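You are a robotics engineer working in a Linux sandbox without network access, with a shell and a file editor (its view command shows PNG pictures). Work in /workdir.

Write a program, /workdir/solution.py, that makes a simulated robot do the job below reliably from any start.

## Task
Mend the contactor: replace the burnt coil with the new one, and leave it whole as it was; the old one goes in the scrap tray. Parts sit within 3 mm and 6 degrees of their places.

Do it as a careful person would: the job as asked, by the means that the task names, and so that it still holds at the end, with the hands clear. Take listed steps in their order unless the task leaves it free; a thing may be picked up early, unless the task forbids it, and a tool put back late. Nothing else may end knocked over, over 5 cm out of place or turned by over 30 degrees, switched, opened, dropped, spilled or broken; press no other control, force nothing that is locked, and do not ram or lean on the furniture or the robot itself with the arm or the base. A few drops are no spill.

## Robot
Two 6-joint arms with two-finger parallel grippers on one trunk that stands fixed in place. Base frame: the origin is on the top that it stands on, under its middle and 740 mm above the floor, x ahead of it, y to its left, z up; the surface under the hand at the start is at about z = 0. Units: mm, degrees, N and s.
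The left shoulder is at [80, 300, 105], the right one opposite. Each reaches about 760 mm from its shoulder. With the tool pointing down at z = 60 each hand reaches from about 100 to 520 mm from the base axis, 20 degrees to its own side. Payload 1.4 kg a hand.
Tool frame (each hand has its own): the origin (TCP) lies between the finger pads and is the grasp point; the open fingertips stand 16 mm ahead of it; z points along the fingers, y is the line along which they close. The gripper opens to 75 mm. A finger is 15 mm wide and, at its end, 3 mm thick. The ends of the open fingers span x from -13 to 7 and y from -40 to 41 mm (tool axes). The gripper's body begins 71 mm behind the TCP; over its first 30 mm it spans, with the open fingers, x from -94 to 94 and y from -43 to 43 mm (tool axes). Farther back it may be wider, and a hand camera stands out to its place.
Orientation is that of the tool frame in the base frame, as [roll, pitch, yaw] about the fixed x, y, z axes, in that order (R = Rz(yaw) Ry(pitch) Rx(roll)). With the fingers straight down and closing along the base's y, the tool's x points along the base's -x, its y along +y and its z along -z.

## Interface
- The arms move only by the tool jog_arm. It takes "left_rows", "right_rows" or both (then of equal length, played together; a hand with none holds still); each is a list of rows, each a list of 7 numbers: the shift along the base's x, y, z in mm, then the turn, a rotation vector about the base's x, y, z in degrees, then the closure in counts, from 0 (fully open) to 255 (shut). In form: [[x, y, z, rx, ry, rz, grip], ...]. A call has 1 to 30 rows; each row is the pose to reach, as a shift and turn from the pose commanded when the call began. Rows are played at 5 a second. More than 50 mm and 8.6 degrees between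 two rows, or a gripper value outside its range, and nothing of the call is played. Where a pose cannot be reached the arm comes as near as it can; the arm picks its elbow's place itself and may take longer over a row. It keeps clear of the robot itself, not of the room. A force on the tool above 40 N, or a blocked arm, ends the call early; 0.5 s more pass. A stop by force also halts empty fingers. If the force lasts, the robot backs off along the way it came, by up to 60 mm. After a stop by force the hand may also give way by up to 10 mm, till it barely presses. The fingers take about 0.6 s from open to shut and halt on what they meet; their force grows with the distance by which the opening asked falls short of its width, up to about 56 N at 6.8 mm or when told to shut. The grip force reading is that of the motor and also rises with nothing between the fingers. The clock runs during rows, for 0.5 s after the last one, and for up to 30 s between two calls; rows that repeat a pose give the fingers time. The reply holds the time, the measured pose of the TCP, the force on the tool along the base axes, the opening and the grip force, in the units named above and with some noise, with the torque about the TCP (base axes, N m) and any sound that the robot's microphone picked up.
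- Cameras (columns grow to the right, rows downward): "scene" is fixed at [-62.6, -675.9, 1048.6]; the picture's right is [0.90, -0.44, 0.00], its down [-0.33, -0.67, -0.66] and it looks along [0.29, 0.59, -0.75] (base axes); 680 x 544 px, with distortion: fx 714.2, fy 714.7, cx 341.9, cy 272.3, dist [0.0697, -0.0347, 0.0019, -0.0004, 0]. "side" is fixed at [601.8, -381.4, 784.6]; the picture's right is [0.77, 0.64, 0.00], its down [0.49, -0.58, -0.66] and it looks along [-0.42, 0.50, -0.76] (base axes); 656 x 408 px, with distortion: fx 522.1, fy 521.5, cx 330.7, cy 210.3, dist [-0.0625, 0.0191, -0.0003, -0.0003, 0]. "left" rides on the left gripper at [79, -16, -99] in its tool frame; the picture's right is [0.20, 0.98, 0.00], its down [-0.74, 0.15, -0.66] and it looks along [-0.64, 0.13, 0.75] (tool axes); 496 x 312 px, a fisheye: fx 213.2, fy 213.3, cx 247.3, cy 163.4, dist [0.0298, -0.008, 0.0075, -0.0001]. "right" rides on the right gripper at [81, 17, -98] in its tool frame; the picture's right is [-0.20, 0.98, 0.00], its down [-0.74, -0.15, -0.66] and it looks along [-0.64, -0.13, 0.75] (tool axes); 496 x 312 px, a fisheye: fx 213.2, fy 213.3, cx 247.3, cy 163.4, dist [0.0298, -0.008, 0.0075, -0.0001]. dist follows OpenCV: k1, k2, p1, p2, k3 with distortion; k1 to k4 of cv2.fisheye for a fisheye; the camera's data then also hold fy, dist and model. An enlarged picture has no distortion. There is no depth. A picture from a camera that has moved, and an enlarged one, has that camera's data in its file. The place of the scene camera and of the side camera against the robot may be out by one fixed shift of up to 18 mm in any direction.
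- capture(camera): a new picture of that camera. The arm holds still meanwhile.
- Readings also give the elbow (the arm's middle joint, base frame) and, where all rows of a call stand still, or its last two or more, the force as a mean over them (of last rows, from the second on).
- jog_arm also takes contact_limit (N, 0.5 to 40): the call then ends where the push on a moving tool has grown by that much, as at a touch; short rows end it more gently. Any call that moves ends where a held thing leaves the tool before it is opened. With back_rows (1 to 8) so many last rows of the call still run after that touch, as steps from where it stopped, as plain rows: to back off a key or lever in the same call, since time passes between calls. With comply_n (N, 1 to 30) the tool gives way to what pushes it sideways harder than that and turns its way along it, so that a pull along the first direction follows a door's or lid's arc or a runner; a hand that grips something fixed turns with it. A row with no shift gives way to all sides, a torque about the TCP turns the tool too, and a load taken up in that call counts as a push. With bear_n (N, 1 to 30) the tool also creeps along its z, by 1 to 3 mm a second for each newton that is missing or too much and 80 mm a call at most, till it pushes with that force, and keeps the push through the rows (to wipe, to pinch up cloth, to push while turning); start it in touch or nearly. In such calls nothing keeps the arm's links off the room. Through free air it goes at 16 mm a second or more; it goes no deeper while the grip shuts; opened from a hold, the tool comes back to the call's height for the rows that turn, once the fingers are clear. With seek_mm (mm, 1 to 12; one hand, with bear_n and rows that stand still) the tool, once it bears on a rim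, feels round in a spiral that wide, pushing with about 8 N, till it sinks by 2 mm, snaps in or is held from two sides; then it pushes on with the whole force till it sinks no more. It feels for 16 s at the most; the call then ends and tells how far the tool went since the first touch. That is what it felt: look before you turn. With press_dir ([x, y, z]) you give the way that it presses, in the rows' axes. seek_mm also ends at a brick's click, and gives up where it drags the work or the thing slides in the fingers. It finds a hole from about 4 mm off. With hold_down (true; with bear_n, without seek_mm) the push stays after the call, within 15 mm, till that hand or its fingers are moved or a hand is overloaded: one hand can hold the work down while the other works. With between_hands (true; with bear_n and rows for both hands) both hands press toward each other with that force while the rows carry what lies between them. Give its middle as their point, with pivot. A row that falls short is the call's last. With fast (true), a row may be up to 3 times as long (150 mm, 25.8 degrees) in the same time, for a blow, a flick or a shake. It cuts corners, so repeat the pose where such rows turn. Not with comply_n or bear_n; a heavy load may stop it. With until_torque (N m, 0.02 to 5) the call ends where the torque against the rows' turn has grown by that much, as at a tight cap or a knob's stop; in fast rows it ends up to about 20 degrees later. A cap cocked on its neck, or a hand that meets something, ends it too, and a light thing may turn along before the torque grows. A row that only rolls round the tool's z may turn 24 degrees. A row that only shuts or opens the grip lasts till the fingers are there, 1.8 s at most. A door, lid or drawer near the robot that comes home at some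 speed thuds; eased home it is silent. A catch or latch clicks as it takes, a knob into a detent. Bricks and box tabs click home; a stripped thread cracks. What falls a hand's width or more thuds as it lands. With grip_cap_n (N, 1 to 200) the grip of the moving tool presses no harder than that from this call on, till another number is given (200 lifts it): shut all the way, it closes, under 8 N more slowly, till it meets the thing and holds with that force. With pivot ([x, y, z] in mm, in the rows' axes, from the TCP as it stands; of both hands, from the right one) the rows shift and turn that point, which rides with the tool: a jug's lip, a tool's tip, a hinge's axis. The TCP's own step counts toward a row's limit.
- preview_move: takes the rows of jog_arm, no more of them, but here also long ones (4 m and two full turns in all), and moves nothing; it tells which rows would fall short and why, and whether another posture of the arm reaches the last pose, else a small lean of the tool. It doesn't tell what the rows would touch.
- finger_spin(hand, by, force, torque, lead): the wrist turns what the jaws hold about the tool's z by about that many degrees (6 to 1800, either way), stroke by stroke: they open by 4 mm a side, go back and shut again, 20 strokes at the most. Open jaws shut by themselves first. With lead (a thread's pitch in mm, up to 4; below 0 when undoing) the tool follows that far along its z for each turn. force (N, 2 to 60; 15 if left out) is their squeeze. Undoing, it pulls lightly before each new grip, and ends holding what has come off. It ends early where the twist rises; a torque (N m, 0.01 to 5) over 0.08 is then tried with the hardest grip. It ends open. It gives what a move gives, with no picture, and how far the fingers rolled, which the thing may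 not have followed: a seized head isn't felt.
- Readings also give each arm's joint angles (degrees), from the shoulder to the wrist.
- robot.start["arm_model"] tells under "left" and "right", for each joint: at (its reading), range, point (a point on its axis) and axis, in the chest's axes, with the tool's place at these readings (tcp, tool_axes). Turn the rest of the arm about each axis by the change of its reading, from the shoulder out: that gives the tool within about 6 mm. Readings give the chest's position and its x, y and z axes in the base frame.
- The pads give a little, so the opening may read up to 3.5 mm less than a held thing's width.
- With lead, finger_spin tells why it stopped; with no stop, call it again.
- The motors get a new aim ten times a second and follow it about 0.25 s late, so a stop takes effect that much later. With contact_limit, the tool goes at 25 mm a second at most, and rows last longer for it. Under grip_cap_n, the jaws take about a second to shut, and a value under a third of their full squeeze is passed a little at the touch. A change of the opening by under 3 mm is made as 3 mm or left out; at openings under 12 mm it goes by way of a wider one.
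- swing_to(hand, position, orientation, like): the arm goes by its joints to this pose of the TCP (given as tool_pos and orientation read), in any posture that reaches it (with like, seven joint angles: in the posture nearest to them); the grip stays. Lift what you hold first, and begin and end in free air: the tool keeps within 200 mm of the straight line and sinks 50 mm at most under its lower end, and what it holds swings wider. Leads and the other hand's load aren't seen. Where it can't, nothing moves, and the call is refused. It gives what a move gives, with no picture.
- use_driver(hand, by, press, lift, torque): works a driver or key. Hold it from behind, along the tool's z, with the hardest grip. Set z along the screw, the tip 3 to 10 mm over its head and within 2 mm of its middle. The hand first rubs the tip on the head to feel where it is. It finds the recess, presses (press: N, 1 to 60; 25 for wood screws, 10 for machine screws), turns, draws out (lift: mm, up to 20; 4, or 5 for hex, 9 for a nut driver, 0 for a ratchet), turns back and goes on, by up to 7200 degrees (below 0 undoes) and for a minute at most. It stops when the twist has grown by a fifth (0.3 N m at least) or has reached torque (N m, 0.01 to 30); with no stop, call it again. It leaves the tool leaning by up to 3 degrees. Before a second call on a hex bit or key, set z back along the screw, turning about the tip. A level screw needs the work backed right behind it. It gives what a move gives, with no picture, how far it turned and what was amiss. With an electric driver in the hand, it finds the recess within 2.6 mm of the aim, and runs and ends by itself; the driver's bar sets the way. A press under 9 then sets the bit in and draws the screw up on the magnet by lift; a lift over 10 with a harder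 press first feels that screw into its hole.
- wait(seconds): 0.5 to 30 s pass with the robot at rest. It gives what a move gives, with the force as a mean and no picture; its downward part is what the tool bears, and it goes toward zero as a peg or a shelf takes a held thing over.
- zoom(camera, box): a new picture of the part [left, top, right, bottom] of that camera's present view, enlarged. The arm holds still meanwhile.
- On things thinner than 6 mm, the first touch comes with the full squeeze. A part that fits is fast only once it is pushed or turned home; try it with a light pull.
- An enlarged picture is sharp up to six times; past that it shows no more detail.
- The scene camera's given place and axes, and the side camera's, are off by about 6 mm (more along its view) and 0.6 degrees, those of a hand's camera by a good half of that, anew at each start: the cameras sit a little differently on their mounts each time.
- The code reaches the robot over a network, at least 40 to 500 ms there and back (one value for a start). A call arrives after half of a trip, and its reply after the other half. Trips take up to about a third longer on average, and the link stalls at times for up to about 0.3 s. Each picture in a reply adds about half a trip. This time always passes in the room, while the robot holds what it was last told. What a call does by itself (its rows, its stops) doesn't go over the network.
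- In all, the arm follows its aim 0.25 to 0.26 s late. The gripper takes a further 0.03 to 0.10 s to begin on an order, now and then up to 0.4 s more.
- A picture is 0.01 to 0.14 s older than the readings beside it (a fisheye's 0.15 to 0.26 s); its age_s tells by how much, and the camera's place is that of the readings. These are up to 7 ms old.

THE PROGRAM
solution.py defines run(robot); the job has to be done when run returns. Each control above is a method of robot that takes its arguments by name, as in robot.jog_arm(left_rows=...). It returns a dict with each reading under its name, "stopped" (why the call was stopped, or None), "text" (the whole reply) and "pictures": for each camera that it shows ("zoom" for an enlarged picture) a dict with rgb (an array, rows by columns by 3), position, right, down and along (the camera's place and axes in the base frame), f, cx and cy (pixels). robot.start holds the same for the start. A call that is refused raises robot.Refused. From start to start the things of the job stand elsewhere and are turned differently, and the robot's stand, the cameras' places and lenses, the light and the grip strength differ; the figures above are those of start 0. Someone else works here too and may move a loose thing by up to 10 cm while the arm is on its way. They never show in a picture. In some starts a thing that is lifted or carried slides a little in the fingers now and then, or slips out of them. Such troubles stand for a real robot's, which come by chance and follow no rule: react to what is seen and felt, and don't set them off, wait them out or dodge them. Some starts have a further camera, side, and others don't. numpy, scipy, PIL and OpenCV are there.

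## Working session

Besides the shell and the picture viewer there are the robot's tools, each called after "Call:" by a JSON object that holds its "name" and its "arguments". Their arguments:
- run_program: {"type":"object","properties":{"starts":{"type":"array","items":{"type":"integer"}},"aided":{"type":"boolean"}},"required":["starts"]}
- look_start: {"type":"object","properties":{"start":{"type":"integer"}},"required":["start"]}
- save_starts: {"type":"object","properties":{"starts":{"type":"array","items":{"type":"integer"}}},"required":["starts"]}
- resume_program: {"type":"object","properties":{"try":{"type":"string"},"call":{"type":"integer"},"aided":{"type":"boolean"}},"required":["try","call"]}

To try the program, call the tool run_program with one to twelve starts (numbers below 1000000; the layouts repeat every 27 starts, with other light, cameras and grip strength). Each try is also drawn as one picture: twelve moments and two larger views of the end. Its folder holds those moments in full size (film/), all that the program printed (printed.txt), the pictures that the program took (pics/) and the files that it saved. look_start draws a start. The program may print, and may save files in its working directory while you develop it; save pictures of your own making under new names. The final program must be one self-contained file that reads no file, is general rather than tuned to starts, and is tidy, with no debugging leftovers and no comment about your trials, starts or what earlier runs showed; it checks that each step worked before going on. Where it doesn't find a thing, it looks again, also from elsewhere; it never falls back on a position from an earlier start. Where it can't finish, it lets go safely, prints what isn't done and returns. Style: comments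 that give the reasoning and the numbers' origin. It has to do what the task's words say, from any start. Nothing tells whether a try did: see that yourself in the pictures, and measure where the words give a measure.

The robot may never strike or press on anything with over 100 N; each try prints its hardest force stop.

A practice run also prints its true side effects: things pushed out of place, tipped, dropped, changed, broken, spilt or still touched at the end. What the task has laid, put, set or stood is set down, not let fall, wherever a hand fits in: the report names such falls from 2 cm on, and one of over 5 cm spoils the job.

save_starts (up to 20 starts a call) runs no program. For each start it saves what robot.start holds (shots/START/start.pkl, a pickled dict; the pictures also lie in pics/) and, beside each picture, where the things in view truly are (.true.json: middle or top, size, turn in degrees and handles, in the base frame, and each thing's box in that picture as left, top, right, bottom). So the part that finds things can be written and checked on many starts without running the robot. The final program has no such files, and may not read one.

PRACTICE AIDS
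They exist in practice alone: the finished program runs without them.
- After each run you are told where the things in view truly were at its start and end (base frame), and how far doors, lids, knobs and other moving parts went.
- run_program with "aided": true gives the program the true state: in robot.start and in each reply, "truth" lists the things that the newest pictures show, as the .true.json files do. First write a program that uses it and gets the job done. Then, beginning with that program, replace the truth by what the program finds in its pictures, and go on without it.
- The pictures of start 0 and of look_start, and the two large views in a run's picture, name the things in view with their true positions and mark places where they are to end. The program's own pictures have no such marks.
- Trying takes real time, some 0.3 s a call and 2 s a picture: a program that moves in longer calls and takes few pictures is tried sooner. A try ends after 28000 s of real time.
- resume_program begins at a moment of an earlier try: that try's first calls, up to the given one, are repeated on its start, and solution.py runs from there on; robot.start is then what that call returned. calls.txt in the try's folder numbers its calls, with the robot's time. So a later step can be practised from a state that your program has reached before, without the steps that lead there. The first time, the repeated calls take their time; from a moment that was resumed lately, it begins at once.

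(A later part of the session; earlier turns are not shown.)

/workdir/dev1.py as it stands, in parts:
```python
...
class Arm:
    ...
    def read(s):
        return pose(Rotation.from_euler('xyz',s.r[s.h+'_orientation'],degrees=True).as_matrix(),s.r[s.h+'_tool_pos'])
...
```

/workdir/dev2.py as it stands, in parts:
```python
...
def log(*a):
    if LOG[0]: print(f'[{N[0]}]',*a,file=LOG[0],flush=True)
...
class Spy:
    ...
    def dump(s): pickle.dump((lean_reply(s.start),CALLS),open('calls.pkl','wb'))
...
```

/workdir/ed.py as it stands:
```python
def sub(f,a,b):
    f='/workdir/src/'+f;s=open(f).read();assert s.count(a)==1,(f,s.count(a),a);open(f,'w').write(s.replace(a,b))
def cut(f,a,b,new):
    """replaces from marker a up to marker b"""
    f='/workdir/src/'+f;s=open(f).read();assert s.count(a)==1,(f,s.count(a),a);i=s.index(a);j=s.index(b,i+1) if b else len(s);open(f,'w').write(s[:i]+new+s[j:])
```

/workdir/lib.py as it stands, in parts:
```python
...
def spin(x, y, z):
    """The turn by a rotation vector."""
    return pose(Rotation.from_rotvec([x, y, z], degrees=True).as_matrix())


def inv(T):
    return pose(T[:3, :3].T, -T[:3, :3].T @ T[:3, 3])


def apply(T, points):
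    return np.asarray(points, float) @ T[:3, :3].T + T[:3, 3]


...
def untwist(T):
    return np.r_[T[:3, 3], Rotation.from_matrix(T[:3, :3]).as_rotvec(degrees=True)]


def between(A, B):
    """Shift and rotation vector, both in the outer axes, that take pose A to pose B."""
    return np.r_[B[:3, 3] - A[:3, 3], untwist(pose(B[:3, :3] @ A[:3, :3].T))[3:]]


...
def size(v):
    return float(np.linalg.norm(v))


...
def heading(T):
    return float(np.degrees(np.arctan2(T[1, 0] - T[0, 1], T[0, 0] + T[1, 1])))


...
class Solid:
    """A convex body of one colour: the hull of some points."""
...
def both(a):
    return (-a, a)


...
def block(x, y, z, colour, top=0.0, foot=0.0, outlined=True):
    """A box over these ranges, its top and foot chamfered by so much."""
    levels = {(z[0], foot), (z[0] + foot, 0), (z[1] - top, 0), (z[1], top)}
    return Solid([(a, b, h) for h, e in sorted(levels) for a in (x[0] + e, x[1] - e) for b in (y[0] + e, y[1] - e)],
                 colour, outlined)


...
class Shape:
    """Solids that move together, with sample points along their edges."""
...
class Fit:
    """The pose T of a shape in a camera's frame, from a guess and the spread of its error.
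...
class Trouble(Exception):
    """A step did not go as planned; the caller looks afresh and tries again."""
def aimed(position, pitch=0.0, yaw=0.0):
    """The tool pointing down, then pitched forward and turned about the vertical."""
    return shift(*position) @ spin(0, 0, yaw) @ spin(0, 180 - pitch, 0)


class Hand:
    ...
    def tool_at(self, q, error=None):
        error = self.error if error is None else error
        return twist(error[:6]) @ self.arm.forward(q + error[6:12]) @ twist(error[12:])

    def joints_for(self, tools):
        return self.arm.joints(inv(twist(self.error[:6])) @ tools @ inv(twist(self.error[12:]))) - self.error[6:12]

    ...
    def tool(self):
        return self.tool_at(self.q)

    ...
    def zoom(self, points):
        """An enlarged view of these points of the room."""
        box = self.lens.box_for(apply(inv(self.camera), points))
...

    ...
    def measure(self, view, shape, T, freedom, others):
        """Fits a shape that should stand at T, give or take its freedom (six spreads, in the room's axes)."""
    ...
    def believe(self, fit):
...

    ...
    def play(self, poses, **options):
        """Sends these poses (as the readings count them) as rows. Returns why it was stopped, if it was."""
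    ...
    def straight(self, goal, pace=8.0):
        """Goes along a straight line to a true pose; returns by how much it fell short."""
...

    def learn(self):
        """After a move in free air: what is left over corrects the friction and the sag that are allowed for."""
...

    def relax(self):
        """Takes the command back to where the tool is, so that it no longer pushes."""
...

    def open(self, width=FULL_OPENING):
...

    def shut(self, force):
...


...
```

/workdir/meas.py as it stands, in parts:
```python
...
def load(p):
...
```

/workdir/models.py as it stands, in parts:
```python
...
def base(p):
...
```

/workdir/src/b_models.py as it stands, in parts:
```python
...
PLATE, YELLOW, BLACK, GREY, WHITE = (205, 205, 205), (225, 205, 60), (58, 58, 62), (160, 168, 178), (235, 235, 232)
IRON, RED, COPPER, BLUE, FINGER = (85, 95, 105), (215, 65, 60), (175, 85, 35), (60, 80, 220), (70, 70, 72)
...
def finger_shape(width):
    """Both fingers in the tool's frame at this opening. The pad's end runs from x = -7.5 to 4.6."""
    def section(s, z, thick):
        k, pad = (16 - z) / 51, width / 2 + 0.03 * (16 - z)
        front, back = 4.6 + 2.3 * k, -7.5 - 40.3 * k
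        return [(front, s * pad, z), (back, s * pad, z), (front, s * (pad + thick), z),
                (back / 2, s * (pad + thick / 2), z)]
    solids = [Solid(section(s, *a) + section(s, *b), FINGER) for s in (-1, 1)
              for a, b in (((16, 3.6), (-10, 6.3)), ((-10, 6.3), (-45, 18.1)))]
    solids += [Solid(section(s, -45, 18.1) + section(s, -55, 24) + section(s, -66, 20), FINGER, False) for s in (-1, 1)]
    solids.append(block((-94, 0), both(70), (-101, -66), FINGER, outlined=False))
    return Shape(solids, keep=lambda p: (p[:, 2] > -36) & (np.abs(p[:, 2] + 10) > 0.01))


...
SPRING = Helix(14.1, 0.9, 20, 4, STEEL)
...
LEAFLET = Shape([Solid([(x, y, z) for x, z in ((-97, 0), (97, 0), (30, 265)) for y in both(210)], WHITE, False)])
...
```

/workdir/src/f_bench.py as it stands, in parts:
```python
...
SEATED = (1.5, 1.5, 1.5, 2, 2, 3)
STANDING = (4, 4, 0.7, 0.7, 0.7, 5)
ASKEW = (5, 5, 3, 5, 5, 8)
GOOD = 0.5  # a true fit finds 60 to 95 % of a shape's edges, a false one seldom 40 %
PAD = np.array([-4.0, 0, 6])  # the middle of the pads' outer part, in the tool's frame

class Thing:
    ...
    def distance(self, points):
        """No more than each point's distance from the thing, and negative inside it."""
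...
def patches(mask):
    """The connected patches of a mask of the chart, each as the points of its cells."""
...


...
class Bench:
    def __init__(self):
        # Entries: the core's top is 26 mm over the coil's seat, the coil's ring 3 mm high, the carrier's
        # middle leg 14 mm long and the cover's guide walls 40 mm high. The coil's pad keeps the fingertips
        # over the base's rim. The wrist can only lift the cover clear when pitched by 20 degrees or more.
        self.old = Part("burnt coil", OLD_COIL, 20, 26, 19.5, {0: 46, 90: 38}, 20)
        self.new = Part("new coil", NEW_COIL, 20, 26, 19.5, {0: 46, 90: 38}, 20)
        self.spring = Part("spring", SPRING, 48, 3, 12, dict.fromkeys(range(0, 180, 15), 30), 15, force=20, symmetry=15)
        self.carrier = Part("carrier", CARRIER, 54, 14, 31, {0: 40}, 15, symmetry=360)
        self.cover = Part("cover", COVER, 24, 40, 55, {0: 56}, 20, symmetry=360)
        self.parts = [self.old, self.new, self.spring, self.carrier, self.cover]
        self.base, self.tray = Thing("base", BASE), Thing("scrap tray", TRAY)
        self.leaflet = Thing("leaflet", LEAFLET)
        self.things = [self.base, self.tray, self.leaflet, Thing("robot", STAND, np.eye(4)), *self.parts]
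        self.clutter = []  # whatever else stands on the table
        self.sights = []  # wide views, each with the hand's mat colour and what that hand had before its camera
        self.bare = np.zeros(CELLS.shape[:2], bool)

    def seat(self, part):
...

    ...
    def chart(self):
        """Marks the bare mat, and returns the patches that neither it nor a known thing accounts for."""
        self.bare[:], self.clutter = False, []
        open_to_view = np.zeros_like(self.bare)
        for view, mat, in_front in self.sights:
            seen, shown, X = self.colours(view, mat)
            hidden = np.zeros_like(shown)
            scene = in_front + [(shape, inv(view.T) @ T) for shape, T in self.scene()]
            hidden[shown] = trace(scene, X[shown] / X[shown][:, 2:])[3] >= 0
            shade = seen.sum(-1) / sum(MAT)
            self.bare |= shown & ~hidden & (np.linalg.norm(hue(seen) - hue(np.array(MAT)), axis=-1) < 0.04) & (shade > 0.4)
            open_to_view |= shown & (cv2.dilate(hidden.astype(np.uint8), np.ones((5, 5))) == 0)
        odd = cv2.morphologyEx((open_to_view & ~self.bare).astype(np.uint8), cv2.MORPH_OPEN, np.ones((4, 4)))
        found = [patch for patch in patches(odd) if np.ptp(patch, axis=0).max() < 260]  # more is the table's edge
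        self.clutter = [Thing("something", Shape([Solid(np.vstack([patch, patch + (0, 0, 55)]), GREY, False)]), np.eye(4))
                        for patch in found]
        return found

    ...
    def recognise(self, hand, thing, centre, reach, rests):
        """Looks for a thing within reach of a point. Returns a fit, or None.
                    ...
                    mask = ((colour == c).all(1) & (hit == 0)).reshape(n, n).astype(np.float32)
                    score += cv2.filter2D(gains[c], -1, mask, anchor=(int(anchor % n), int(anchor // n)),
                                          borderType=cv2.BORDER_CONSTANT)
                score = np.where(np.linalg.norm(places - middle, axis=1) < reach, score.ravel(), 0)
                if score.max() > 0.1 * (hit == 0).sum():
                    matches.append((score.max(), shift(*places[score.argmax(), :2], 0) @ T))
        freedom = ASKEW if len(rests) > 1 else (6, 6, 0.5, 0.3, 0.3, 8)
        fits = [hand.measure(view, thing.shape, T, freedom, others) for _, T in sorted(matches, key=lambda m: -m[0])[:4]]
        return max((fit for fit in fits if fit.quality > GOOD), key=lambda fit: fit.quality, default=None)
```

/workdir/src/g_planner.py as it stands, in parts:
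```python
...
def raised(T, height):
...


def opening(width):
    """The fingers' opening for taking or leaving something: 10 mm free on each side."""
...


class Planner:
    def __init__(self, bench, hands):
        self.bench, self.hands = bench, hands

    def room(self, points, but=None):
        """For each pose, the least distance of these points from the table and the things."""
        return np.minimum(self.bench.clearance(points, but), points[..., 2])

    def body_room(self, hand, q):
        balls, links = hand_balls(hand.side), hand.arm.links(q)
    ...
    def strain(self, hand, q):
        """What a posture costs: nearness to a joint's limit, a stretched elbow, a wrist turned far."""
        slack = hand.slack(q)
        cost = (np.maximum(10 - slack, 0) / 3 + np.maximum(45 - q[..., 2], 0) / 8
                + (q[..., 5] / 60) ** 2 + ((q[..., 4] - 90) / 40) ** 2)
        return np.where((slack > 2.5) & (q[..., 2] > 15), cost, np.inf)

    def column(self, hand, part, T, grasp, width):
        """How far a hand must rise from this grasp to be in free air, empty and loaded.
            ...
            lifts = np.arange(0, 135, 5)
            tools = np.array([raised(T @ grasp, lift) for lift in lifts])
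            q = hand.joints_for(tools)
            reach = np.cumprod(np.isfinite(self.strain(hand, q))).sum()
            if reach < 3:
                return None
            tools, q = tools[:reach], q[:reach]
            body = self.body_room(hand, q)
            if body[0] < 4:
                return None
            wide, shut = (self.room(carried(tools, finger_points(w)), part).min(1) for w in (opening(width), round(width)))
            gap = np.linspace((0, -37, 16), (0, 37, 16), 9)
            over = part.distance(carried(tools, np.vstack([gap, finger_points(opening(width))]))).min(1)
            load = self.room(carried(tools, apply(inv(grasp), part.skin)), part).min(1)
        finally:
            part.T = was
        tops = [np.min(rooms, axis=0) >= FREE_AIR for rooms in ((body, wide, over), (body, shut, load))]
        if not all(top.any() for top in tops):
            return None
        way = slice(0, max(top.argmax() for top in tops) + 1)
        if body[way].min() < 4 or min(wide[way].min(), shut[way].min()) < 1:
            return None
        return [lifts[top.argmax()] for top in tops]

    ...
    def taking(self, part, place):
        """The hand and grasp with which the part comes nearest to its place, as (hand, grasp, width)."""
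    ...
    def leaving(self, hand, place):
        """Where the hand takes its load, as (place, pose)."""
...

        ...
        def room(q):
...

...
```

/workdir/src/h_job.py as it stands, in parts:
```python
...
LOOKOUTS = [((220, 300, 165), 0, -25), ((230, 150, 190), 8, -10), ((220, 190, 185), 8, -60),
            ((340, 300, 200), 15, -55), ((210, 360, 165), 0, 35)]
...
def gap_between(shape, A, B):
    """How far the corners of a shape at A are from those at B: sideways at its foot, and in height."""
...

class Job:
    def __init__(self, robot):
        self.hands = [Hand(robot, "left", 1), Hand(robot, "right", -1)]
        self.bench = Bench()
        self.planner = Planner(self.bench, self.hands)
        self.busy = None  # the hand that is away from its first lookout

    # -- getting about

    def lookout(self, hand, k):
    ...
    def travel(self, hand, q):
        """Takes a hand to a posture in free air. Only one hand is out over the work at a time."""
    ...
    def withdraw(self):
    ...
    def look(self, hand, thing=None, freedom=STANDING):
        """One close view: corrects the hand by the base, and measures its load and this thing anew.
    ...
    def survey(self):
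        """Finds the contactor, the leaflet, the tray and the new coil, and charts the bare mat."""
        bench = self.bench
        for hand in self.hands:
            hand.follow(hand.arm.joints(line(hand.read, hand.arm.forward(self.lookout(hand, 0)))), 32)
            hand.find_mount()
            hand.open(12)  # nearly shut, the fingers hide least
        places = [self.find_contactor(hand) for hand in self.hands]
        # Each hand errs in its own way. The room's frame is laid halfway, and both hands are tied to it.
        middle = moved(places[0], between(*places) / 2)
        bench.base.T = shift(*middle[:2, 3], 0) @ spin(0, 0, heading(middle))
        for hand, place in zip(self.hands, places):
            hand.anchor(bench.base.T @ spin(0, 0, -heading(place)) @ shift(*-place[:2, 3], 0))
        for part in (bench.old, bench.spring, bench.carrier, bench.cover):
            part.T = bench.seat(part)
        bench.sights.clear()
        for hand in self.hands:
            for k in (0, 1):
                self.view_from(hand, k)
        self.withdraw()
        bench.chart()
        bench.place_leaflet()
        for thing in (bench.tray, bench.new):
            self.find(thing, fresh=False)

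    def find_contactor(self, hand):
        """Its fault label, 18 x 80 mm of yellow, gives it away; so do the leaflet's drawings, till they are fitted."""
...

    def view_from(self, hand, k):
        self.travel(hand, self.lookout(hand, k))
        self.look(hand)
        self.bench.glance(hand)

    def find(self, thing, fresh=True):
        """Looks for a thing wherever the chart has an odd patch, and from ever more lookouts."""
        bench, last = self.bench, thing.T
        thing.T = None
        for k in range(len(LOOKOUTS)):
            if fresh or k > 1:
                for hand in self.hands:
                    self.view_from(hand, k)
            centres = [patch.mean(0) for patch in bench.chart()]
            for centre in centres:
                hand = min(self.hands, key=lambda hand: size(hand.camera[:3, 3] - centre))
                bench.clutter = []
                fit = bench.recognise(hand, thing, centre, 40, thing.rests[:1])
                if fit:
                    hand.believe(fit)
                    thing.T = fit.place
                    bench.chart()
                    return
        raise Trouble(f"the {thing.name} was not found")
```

View /workdir/v/a.png

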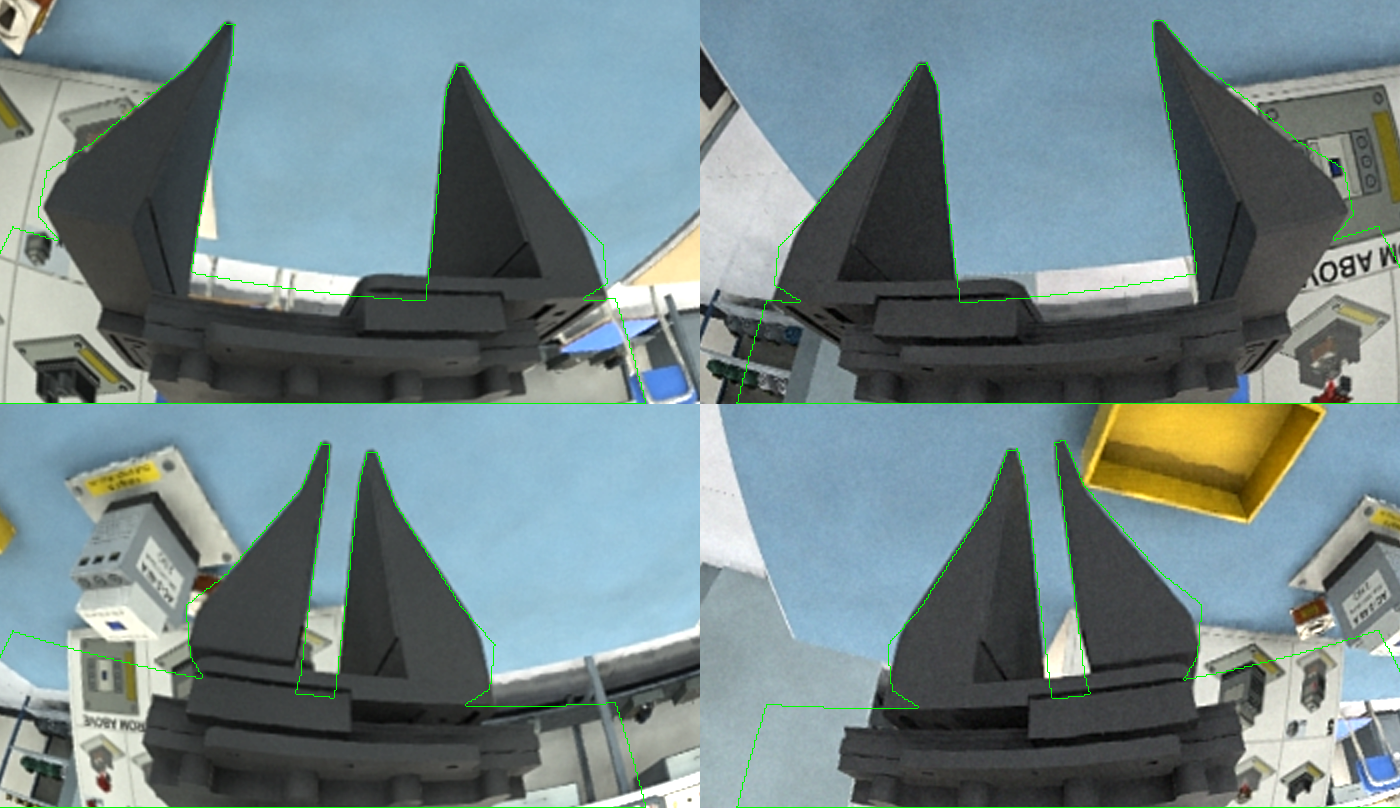

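```bash
cd /workdir && python3 - <<'EOF'
from ed import *
sub('b_models.py','''section(s, -55, 24) + section(s, -66, 20), FINGER, False) for s in (-1, 1)]
    solids.append(block((-94, 0), both(70), (-101, -66), FINGER, outlined=False))''','''section(s, -55, 23) + section(s, -66, 20), FINGER) for s in (-1, 1)]
    solids.append(block((-94, 0), both(45), (-101, -66), FINGER, outlined=False))''')
sub('f_bench.py','''        self.leaflet = Thing("leaflet", LEAFLET)
''','''        # The chart gives the leaflet's place to about 15 mm, so it gets that much more room.
        self.leaflet = Thing("leaflet", Shape([Solid(LEAFLET.hull * (1.15, 1.07, 1.02), WHITE, False)]))
''')
sub('f_bench.py','''GOOD = 0.5  # a true fit finds 60 to 95 % of a shape's edges, a false one seldom 40 %
''','''GOOD, SURE = 0.45, 0.7  # a true fit finds 70 to 99 % of the edges; a shape in a wrong lie can still find 60 %
''')
sub('f_bench.py','''        return max((fit for fit in fits if fit.quality > GOOD), key=lambda fit: fit.quality, default=None)
''','''        best = max(fits, key=lambda fit: fit.quality, default=None)
        if best is None or best.quality < GOOD:
            return None
        view = hand.zoom(apply(best.place, thing.shape.hull))
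        fit = hand.measure(view, thing.shape, best.place, freedom, others)
        return fit if fit.quality > SURE else None
''')
sub('f_bench.py','''        found = [patch for patch in patches(odd) if np.ptp(patch, axis=0).max() < 260]  # more is the table's edge
''','''        # A larger patch is the table's edge, and a farther one is out of the hands' way.
        found = [patch for patch in patches(odd) if np.ptp(patch, axis=0).max() < 260 and patch[:, 0].min() < 580]
''')
sub('g_planner.py','''        self.bench, self.hands = bench, hands
''','''        self.bench, self.hands = bench, hands

    @property
    def spare(self):
        """A grasp is chosen with 1.5 mm and 1.5 degrees to spare, as the part never sits quite as planned."""
        return 0 if any(hand.load for hand in self.hands) else 1.5
''')
sub('g_planner.py','(slack > 2.5) & (q[..., 2] > 15)','(slack > 1.5 + self.spare) & (q[..., 2] > 15 + 4 * self.spare)')
sub('g_planner.py','if body[0] < 4:','if body[0] < 2 + 2 * self.spare:')
sub('g_planner.py','if body[way].min() < 4 or min(wide[way].min(), shut[way].min()) < 1:','if body[way].min() < 2 + 2 * self.spare or min(wide[way].min(), shut[way].min()) < self.spare - 0.5:')
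sub('h_job.py','''        places = [self.find_contactor(hand) for hand in self.hands]
''','''        places = [self.find_contactor(hand) for hand in self.hands]
        if size(between(*places)[:3]) > 120 or size(between(*places)[3:]) > 20:
            raise Trouble("the hands do not agree on where the contactor is")
''')
cut('h_job.py','    def find(self, thing, fresh=True):',None,'''    def find(self, thing, fresh=True):
        """Looks for a thing wherever the chart has an odd patch, and from ever more lookouts."""
        bench, last = self.bench, thing.T
        thing.T = None
        if fresh:
            bench.sights.clear()
        for k in range(len(LOOKOUTS)):
            for hand in self.hands:
                if fresh or k > 1:
                    self.view_from(hand, k)
                centres = [patch.mean(0) for patch in bench.chart()]
                bench.clutter, clutter = [], bench.clutter
                for centre in filter(hand.faces, centres):
                    fit = bench.recognise(hand, thing, centre, 40, thing.rests[:1])
                    if fit:
                        hand.believe(fit)
                        thing.T = fit.place
                        bench.chart()
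                        return
                bench.clutter = clutter
        raise Trouble(f"the {thing.name} was not found")

    # -- taking and putting

    def is_in(self, part, place):
        """Whether the part, as last seen, is in this place."""
        bench = self.bench
        if place == "seat":
            goal = like(part, bench.seat(part), part.T)
            gap = between(goal, part.T)
            return size(gap[:2]) < 1.8 and abs(gap[2]) < 1.5 and size(gap[3:]) < 4
        if place == "tray":
            x, y, z = apply(inv(bench.tray.T), part.middle)
            return abs(x) < 50 and abs(y) < 35 and z < 30
        return bench.base.distance(apply(part.T, part.skin)).min() > 5

    def steer(self, hand, shape, now, goal, tolerance, thing=None, freedom=None):
        """Looks and corrects till now() is within tolerance of goal(); both are poses of this shape.

        The joints stick and slip by about half a millimetre, so this is a matter of trying till it fits.
        """
        for attempt in range(12):
            if not self.look(hand, thing, freedom):
                raise Trouble("lost sight of the work")
            sideways, height = gap_between(shape, now(), goal())
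            if sideways < tolerance * (1 + attempt / 8) and abs(height) < 1 + tolerance:
                return
            hand.straight(goal() @ inv(now()) @ hand.tool, pace=5)
            hand.learn()
        raise Trouble("the hand does not settle")

    def take(self, part, place):
        """Grips the part and lifts it into free air. Returns early where it has been moved meanwhile."""
        hand, grasp, width = self.planner.taking(part, place)
        planned, freedom = part.T, SEATED if self.is_in(part, "seat") else STANDING
        empty, loaded = self.planner.column(hand, part, planned, grasp, width)
        self.travel(hand, hand.joints_for(raised(planned @ grasp, empty)))
        hand.open(opening(width))
        if not self.look(hand, part, freedom):
            self.find(part)
            return
        if gap_between(part.shape, like(part, planned, part.T), part.T)[0] > 8:
            return
        # The grasp keeps the planned heading, which matters where the part is round.
        def target():
            return like(part, part.T, planned)
        hand.straight(raised(target() @ grasp, empty))
        self.way_up = raised(target() @ grasp, empty)
        if size(hand.straight(raised(target() @ grasp, 1))[:3]) > 5:
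            raise Trouble(f"the fingers met something beside the {part.name}")
        self.steer(hand, part.shape, lambda: hand.tool @ inv(grasp), target, 1.2, part, SEATED)
        hand.shut(part.force)
        if abs(hand.width - width) > 4:
            raise Trouble(f"the fingers did not close on the {part.name}")
        hand.load, hand.hold, part.T = part, inv(hand.tool) @ part.T, None
        start = hand.tool
        self.way_up = raised(start, loaded)
        # A tight part needs up to 25 N, which the soft arm (0.7 N a mm) gives at some 35 mm of lead.
        hand.straight(raised(start, 7), pace=4)
        while hand.tool[2, 3] < start[2, 3] + 4.5:
            if hand.play([raised(hand.command, 4)] * 2) or hand.command[2, 3] > hand.read[2, 3] + 65:
                raise Trouble(f"the {part.name} does not come free")
        hand.straight(self.way_up, pace=6)
        self.way_up = None
        self.look(hand)

    def put(self, hand, place):
        """Takes the load to this place, or to a stop on the way, and leaves it there."""
        part = hand.load
        where, goal = self.planner.leaving(hand, place)
        empty, loaded = self.planner.column(hand, part, goal, inv(hand.hold), hand.width)
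        self.travel(hand, hand.joints_for(raised(goal, loaded) @ inv(hand.hold)))
        if where == "tray":
            tray, planned = self.bench.tray, self.bench.tray.T
            if not self.look(hand, tray):
                self.find(tray)
                return
            if gap_between(tray.shape, planned, tray.T)[0] > 10:
                return
            goal = tray.T @ inv(planned) @ goal
        elif where == "table":
            self.look(hand)
        self.way_up = raised(goal, loaded) @ inv(hand.hold)
        if where == "seat":
            self.insert(hand, goal, loaded)
        else:
            self.set_down(hand, goal)
        part.T = hand.tool @ hand.hold
        self.way_up = raised(hand.tool, empty)
        hand.open(opening(hand.width))
        hand.straight(self.way_up)
        self.way_up = None
        if not self.look(hand, part, SEATED):
            self.find(part)

    def lower(self, hand, goal, step):
        """Lowers the load by a step on its way to goal. Returns how far it fell short of that step."""
        height = (hand.tool @ hand.hold)[2, 3] - goal[2, 3] - step
        return -hand.straight(raised(like(hand.load, goal, hand.tool @ hand.hold), height) @ inv(hand.hold), pace=4)[2]

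    def set_down(self, hand, goal):
        """Goes down till the table holds the part back. A step of 4 mm presses with about 5 N."""
        hand.straight(raised(goal, 6) @ inv(hand.hold))
        held_back = 0
        for _ in range(10):
            held_back = held_back + 1 if self.lower(hand, goal, 4) > 2.6 else 0
            if held_back == 2:
                break
        height = (hand.tool @ hand.hold)[2, 3] - goal[2, 3]
        if held_back < 2 or height > 9:
            raise Trouble(f"the {hand.load.name} does not stand on the table")
        hand.relax()

    def insert(self, hand, seat, top):
        """Lines the part up just over its guides, lets it down and checks that it has got home."""
        part = hand.load

        def now():
            return hand.tool @ hand.hold
        for height, tolerance in ((top, 2), (part.entry + 2.5, 0.5)):
            self.steer(hand, part.shape, now, lambda: raised(like(part, seat, now()), height), tolerance)
        held_back = 0
        while held_back < 2:
            height = now()[2, 3] - seat[2, 3]
            if height < -4:
                raise Trouble(f"the {part.name} finds no seat")
            step = 5 if height > part.entry - 4 else max(height - 8, 4)
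            held_back = held_back + 1 if self.lower(hand, seat, step) > step - 1.4 else 0
        if part is self.bench.cover and now()[2, 3] - seat[2, 3] < 10:
            self.press(hand)
        hand.relax()
        self.look(hand)
        if now()[2, 3] - seat[2, 3] > 1.5:
            raise Trouble(f"the {part.name} stops short of its seat")

    def press(self, hand):
        """The cover snaps on with 25 N at most."""
        hand.play([hand.command] * 15, bear_n=28, press_dir=[0, 0, -1])
        hand.command = hand.read

    def recover(self):
        """After a trouble: backs out the way the hand came, and finds out whether it still has its load."""
        hand = self.busy
        if hand is None:
            return
        part = hand.load
        hand.relax()
        if part and abs(hand.width - part.widths).min() > 4:
            part.T = hand.tool @ hand.hold
            hand.open()
        elif not part and hand.grip == 255:
            hand.open()
        if self.way_up is not None:
            up, self.way_up = self.way_up, None
            hand.straight(raised(hand.tool, max(up[2, 3] - hand.tool[2, 3], 0)))

    def bring(self, part, place):
        """Gets a part to a place, whatever state things are in."""
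        for _ in range(16):
            try:
                holder = next((hand for hand in self.hands if hand.load), None)
                if holder:
                    self.put(holder, place)
                elif part.T is None:
                    self.find(part)
                elif self.is_in(part, place):
                    return
                else:
                    self.take(part, place)
            except Trouble as trouble:
                print(f"{part.name}: {trouble}; trying again")
                self.recover()
        raise Trouble(f"the {part.name} could not be brought to the {place}")

    def run(self):
        self.survey()
        bench = self.bench
        for part, place in ((bench.cover, "table"), (bench.carrier, "table"), (bench.spring, "table"), (bench.old, "tray"),
                            (bench.new, "seat"), (bench.spring, "seat"), (bench.carrier, "seat"), (bench.cover, "seat")):
            self.bring(part, place)
        self.withdraw()
''')
sub('h_job.py','''class Job:
''','''def like(part, T, other):
    """The pose T, turned about the part's axis to the other's heading as far as that leaves the part the same."""
    turn = heading(inv(T) @ other)
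    return T @ spin(0, 0, turn if part.symmetry < 90 else part.symmetry * round(turn / part.symmetry))


class Job:
''')
sub('h_job.py','''        self.busy = None  # the hand that is away from its first lookout
''','''        self.busy = None  # the hand that is away from its first lookout
        self.way_up = None  # while that hand is down among things: the pose from which it came
''')
sub('h_job.py','''    def view_from(self, hand, k):
        self.travel(hand, self.lookout(hand, k))
''','''    def view_from(self, hand, k):
        self.travel(hand, self.lookout(hand, k))
        if not hand.load and hand.width > 20:
            hand.open(12)
''')
EOF
python3 build.py
cat >> dev2.py <<'EOF'
def wrap(cls,name,after=None):
    f=getattr(cls,name)
    def g(self,*a,**k):
        d=' '.join(getattr(x,'name',x) if hasattr(x,'name') or isinstance(x,str) else '' for x in a)
        if not after: log(f'> {name} {d} t={T0[0]}')
        try: r=f(self,*a,**k)
        except Trouble as e:
            if not getattr(e,'seen',0): e.seen=1;log(f'!! TROUBLE in {name}: {e}')
            raise
        if after: log(after(self,r,*a,**k))
        return r
    setattr(cls,name,g)
for n in 'take put find insert set_down press recover bring survey steer'.split(): wrap(Job,n)
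def _st(h,r,goal,pace=0): return f'  straight {h.name[0]} to {goal[:3,3].round(1)} short {r.round(1)} F {h.force} w {h.width}'
wrap(Hand,'straight',_st)
wrap(Hand,'shut',lambda h,r,f:f'  shut w {h.width}')
wrap(Planner,'taking',lambda p,r,part,place:f'  taking {r[0].name} q={r[0].joints_for(part.T@r[1]).round()} grasp={untwist(r[1]@spin(0,180,0)).round()} w={r[2]}')
wrap(Planner,'leaving',lambda p,r,h,place:f'  leaving {r[0]} {untwist(r[1]).round()} q={h.joints_for(r[1]@inv(h.hold)).round()} hold={untwist(inv(h.hold)@spin(0,180,0)).round(1)}')
wrap(Planner,'route',lambda p,r,h,q:f'  route {h.name} n={len(r)} top={h.tool_at(r)[:,2,3].max():.0f}')
_is=Job.is_in
def is_in(self,part,place):
    r=_is(self,part,place)
    if place=='seat' and size(part.T[:2,3]-self.bench.base.T[:2,3])<20: log(f'  in seat {part.name} {r}',untwist(inv(like(part,self.bench.seat(part),part.T))@part.T).round(1))
    return r
Job.is_in=is_in
_gb=lib.gap_between
def gb(*a):
    r=_gb(*a);log(f'    gap {r[0]:.2f} {r[1]:.2f}');return r
lib.gap_between=gb
EOF
cat > solution.py <<'EOF'
import sys;sys.path.insert(0,'/workdir')
from dev2 import *
_f=Fit.__init__
def f(self,view,shape,guess,*a,**k):
    if shape is SPRING: self.T,self.quality,self.count,self.information=guess,1,0,np.zeros((6,6))
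    else: _f(self,view,shape,guess,*a,**k)
Fit.__init__=f
def run(robot):
    spy=Spy(robot);j=Job(spy);b=j.bench
    try:
        j.survey()
        for p in (b.cover,b.carrier,b.spring): j.bring(p,'table')
        h=j.busy;c=b.spring.T[:3,3];pics=[]
        for d,z,pi,yw in ((0,50,15,0),(60,50,25,0),(60,50,25,40),(60,50,25,-40),(0,80,0,0)):
            yw+=heading(h.tool@spin(0,180,0))*0
            try: j.travel(h,h.joints_for(aimed(c+apply(spin(0,0,yw),[-d,0,z]),pi,yw)))
            except Trouble: continue
            v=h.zoom(apply(b.spring.T,SPRING.hull*1.3));pics.append((v,inv(v.T)@b.spring.T))
        pickle.dump(pics,open('spring.pkl','wb'))
        j.withdraw();b.sights.clear()
        for h in j.hands: j.view_from(h,0)
    except Trouble as e: print('TROUBLE',e)
    finally: spy.dump()
EOF
```

```text
(no output)
```

Call:
{"name": "run_program", "arguments": {"starts": [0]}}

```text
start 0: the program ran to its end; ended at 224 s after 156 calls; force stops 0; side effects: repair cover is still touched; picture: runs/013_start0/film.png
truly, at the start (base frame, mm): new coil middle [371.0, 173.0, 16.0], turned 78.0 degrees; contactor cover middle [300.0, 80.0, 69.0], turned -90.0 degrees; scrap tray top [285.0, -127.0, 3.0], turned -109.0 degrees; scrap tray middle [285.0, -127.0, 18.0], turned -109.0 degrees; leaflet middle [567.0, 107.0, 133.0], turned -88.0 degrees; green coil middle [150.0, -380.0, 25.0], turned 9.0 degrees
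truly, at the end (base frame, mm): new coil middle [371.0, 173.0, 16.0], turned 78.0 degrees; return spring middle [300.0, 80.0, 58.0], turned -90.0 degrees; contact carrier middle [300.0, 80.0, 79.0], turned -90.0 degrees; contactor cover middle [238.0, 325.0, 122.0], turned -90.0 degrees; burnt coil middle [300.0, 80.0, 36.0], turned -90.0 degrees; scrap tray top [285.0, -127.0, 3.0], turned -109.0 degrees; green coil middle [150.0, -380.0, 25.0], turned 9.0 degrees; scrap tray middle [285.0, -127.0, 18.0], turned -109.0 degrees; leaflet middle [567.0, 107.0, 133.0], turned -88.0 degrees
cover: the cover does not stand on the table; trying again
cover: the cover does not stand on the table; trying again
cover: the cover does not stand on the table; trying again
cover: the cover does not stand on the table; trying again
cover: the cover does not stand on the table; trying again
cover: the cover does not stand on the table; trying again
cover: the cover does not stand on the table; trying again
cover: the cover does not stand on the table; trying again
cover: the cover does not stand on the table; trying again
cover: the cover does not stand on the table; trying again
cover: the cover does not stand on the table; trying again
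cover: the cover does not stand on the table; trying again
cover: the cover does not stand on the table; trying again
cover: the cover does not stand on the table; trying again
cover: the cover does not stand on the table; trying again
TROUBLE the cover could not be brought to the table
```

```bash
cd /workdir && sed -n '/> bring/,$p' runs/013_start0/log.txt | cut -c1-150 | head -90
```

```text
[34] > bring cover table t=36.9
[34] > take cover table t=36.9
[34]   taking left q=[ 44.   7. 106.  55. 104.  43.] grasp=[ -6.   0.  59.   0. -20.   0.] w=56
[34]   in seat cover True [0. 0. 0. 0. 0. 0.]
[34]   route left n=42 top=166
[37]     fit BASE q=0.97 n=448 f=512 d=[ 0.2  1.  -1.6  0.1 -0.4 -0.1]
[37]     fit COVER q=0.99 n=590 f=512 d=[-0.3  0.1  0.5 -0.1  0.2  0.1]
[37]     gap 0.40 -0.48
[38]   straight l to [314.5  89.3 143.8] short [-0.6  0.4  0.2  0.  -0.1 -0. ] F [ 1.6 -1.4 -0.3] w 75.0
[39]   straight l to [314.5  89.3  84.8] short [-1.1  1.  -0.7  0.4  0.2 -0.3] F [-0.6 -0.4 -0.5] w 75.0
[39] > steer left     cover  t=50.7
[40]     fit BASE q=0.99 n=547 f=370 d=[ 0.4 -0.6 -0.1  0.  -0.1 -0. ]
[40]     fit COVER q=0.97 n=602 f=370 d=[-0.3  0.1  0.1 -0.1  0.3  0.2]
[40]     gap 1.66 2.04
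[41]   straight l to [314.6  89.4  83.9] short [ 0.5 -1.6  0.3 -0.1 -0.3  0.1] F [-0.2  0.1 -1. ] w 75.0
[42]     fit BASE q=0.99 n=582 f=369 d=[-0.1 -0.3  0.1  0.  -0.1 -0. ]
[42]     fit COVER q=0.96 n=602 f=369 d=[-0.  -0.   0.   0.   0.1 -0.1]
[42]     gap 2.01 -0.21
[43]   straight l to [314.6  89.4  83.9] short [-0.2  0.3  0.4  0.3 -0.  -0.2] F [ 1.  -0.9  0.3] w 75.0
[44]     fit BASE q=0.99 n=590 f=367 d=[-0.5 -0.4 -0.1  0.  -0.  -0.1]
[44]     fit COVER q=0.97 n=602 f=367 d=[ 0. -0.  0. -0. -0. -0.]
[44]     gap 0.77 0.03
[45]   shut w 55.7
[46]   straight l to [315.6  89.7  90.6] short [-0.2 -0.3  6.9 -0.  -0.1  0. ] F [-1.   1.5 -5.8] w 55.7
[49] !! jog_arm None ['heard: pop']
[50]   straight l to [315.6  89.7 178.6] short [ 1.5 -2.3  5.5 -0.9 -1.   0. ] F [-1.1  0.8 -3.2] w 55.7
[51]     fit COVER q=0.74 n=602 f=383 d=[ 0.7  0.3 -0.6 -0.2 -0.2  0.2]
[51]     fit BASE q=0.99 n=593 f=383 d=[-0.6  0.9  0.3 -0.1  0.1  0.1]
[51] > put left table t=66.7
[51]   leaving table [262. 340.   0.   0.   0.   0.] q=[ -8. -28. 141.  49.  89.  -7.] hold=[ -5.4  -0.2  59.6  -0.  -19.8   0.1]
[51]   route left n=58 top=175
[53]     fit COVER q=0.88 n=591 f=530 d=[ 0.1  0.  -0.1 -0.  -0.  -0. ]
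[53] > set_down left  t=72.2
[54]   straight l to [256.5 339.8  65.7] short [ -1.5  -0.3 -21.9  -0.1  -0.4  -0.3] F [-0.8  0.5  0. ] w 55.7
[55]   straight l to [256.5 339.8  83.5] short [ -0.1   0.1 -15.8  -0.1  -0.7   0. ] F [ 0.9  0.2 -1.2] w 55.7
[56]   straight l to [256.5 339.8  95.2] short [ -0.1  -0.3 -15.6  -0.   -0.5  -0.2] F [-2.  -1.2 -3.9] w 55.7
[56] !! TROUBLE in set_down: the cover does not stand on the table
[56] > recover  t=76.9
[58]   straight l to [256.6 339.4 124.7] short [ -0.4   0.1 -15.    0.1  -0.6   0. ] F [-1.6  0.8 -2.5] w 55.7
[58] > put left table t=79.1
[58]   leaving table [262. 340.   0.   0.   0.   0.] q=[ -8. -28. 141.  49.  89.  -7.] hold=[ -5.5  -0.2  59.7  -0.  -19.8   0.1]
[58]   route left n=11 top=134
[60]     fit COVER q=0.90 n=591 f=530 d=[ 0.  -0.   0.3  0.  -0.2 -0.1]
[60] > set_down left  t=81.5
[61]   straight l to [256.7 339.8  65.4] short [ -1.   -0.  -17.4   0.1  -0.9   0.1] F [ 1.1  0.  -1.3] w 55.7
[62]   straight l to [256.7 339.8  78.7] short [  0.9   0.7 -15.2   0.1  -1.    0.2] F [-1.3  0.2 -3.2] w 55.7
[63]   straight l to [256.7 339.8  89.8] short [ -0.5   0.4 -15.6   0.   -0.7   0. ] F [-0.4  0.4 -2.3] w 55.7
[63] !! TROUBLE in set_down: the cover does not stand on the table
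[63] > recover  t=87.2
[65]   straight l to [258.8 339.5 119.8] short [ -0.5   0.4 -14.3   0.1  -0.7   0.1] F [-0.6  0.6 -3. ] w 55.7
[65] > put left table t=89.5
[65]   leaving table [262. 340.   0.   0.   0.   0.] q=[ -8. -28. 141.  49.  89.  -7.] hold=[ -5.3  -0.2  59.4  -0.  -19.6   0.2]
[65]   route left n=11 top=129
[67]     fit COVER q=0.91 n=590 f=530 d=[-0.   0.1 -0.  -0.   0.   0.1]
[67] > set_down left  t=91.7
[68]   straight l to [256.7 339.8  65.5] short [ -1.7   1.1 -18.9   0.1  -0.4  -0.1] F [ 1.5 -0.7 -1.1] w 55.7
[69]   straight l to [256.7 339.8  80.4] short [ -0.    0.8 -15.3   0.1  -0.8  -0.2] F [-1.7  0.6 -3.3] w 55.7
[70]   straight l to [256.7 339.8  91.6] short [ -0.6   0.7 -16.1   0.1  -0.6   0.2] F [-0.7  0.3 -1.1] w 55.7
[70] !! TROUBLE in set_down: the cover does not stand on the table
[70] > recover  t=97.4
[72]   straight l to [257.2 338.2 123.2] short [ -0.8   0.1 -15.5   0.2  -0.8   0.1] F [-0.6  0.1 -2.7] w 55.7
[72] > put left table t=99.7
[72]   leaving table [262. 340.   0.   0.   0.   0.] q=[ -8. -28. 141.  49.  89.  -7.] hold=[ -5.3  -0.2  59.5  -0.1 -19.6   0.1]
[72]   route left n=11 top=133
[74]     fit COVER q=0.89 n=591 f=530 d=[-0.1  0.  -0.2 -0.   0.2  0. ]
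[74] > set_down left  t=102.0
[75]   straight l to [256.6 339.7  65.7] short [ -0.7  -0.1 -19.2   0.1  -0.6  -0.4] F [ 1.6  0.5 -0.4] w 55.7
[76]   straight l to [256.6 339.7  80.8] short [  0.7   0.2 -15.3   0.1  -0.9  -0.2] F [-1.  -0.3 -2.6] w 55.7
[77]   straight l to [256.6 339.7  92. ] short [ -0.1   0.  -15.5   0.   -0.6  -0.1] F [-1.8  0.7 -3.4] w 55.7
[77] !! TROUBLE in set_down: the cover does not stand on the table
[77] > recover  t=107.8
[79]   straight l to [257.  339.6 122.8] short [ -0.2   1.2 -16.   -0.1  -0.4   0.3] F [-1.4  0.5 -2.6] w 55.7
[79] > put left table t=110.0
[79]   leaving table [262. 340.   0.   0.   0.   0.] q=[ -8. -28. 141.  49.  89.  -7.] hold=[ -5.4  -0.3  59.7  -0.  -19.8   0. ]
[79]   route left n=11 top=133
[81]     fit COVER q=0.90 n=590 f=530 d=[ 0.  -0.1  0.2  0.  -0.2 -0.1]
[81] > set_down left  t=112.4
[82]   straight l to [256.7 339.8  65.4] short [ -0.8   0.2 -18.5   0.2  -0.8   0.1] F [-0.2  0.3 -1.1] w 55.7
[83]   straight l to [256.7 339.8  79.9] short [  0.4  -0.4 -15.2  -0.   -0.9  -0.2] F [-1.8 -0.2 -2.3] w 55.7
[84]   straight l to [256.7 339.8  90.9] short [  0.5   0.1 -14.7  -0.1  -0.9  -0. ] F [-0.5  0.3 -3.8] w 55.7
[84] !! TROUBLE in set_down: the cover does not stand on the table
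[84] > recover  t=118.1
[86]   straight l to [256.3 340.2 121.5] short [ -0.6   0.1 -15.5  -0.1  -0.6   0.1] F [-0.5  0.1 -2.7] w 55.7
[86] > put left table t=120.4
[86]   leaving table [262. 340.   0.   0.   0.   0.] q=[ -8. -28. 141.  49.  89.  -7.] hold=[ -5.3  -0.2  59.4  -0.  -19.6   0.1]
[86]   route left n=11 top=131
[88]     fit COVER q=0.88 n=590 f=530 d=[-0.1  0.1 -0.3 -0.   0.2  0.2]
[88] > set_down left  t=122.8
[89]   straight l to [256.5 339.7  65.7] short [ -1.3   0.2 -19.5  -0.2  -0.4  -0.1] F [ 0.4  0.  -0.7] w 55.7
[90]   straight l to [256.5 339.7  81.2] short [ -1.    0.9 -16.1  -0.2  -0.6   0.1] F [-0.8 -0.3 -2.2] w 55.7
```

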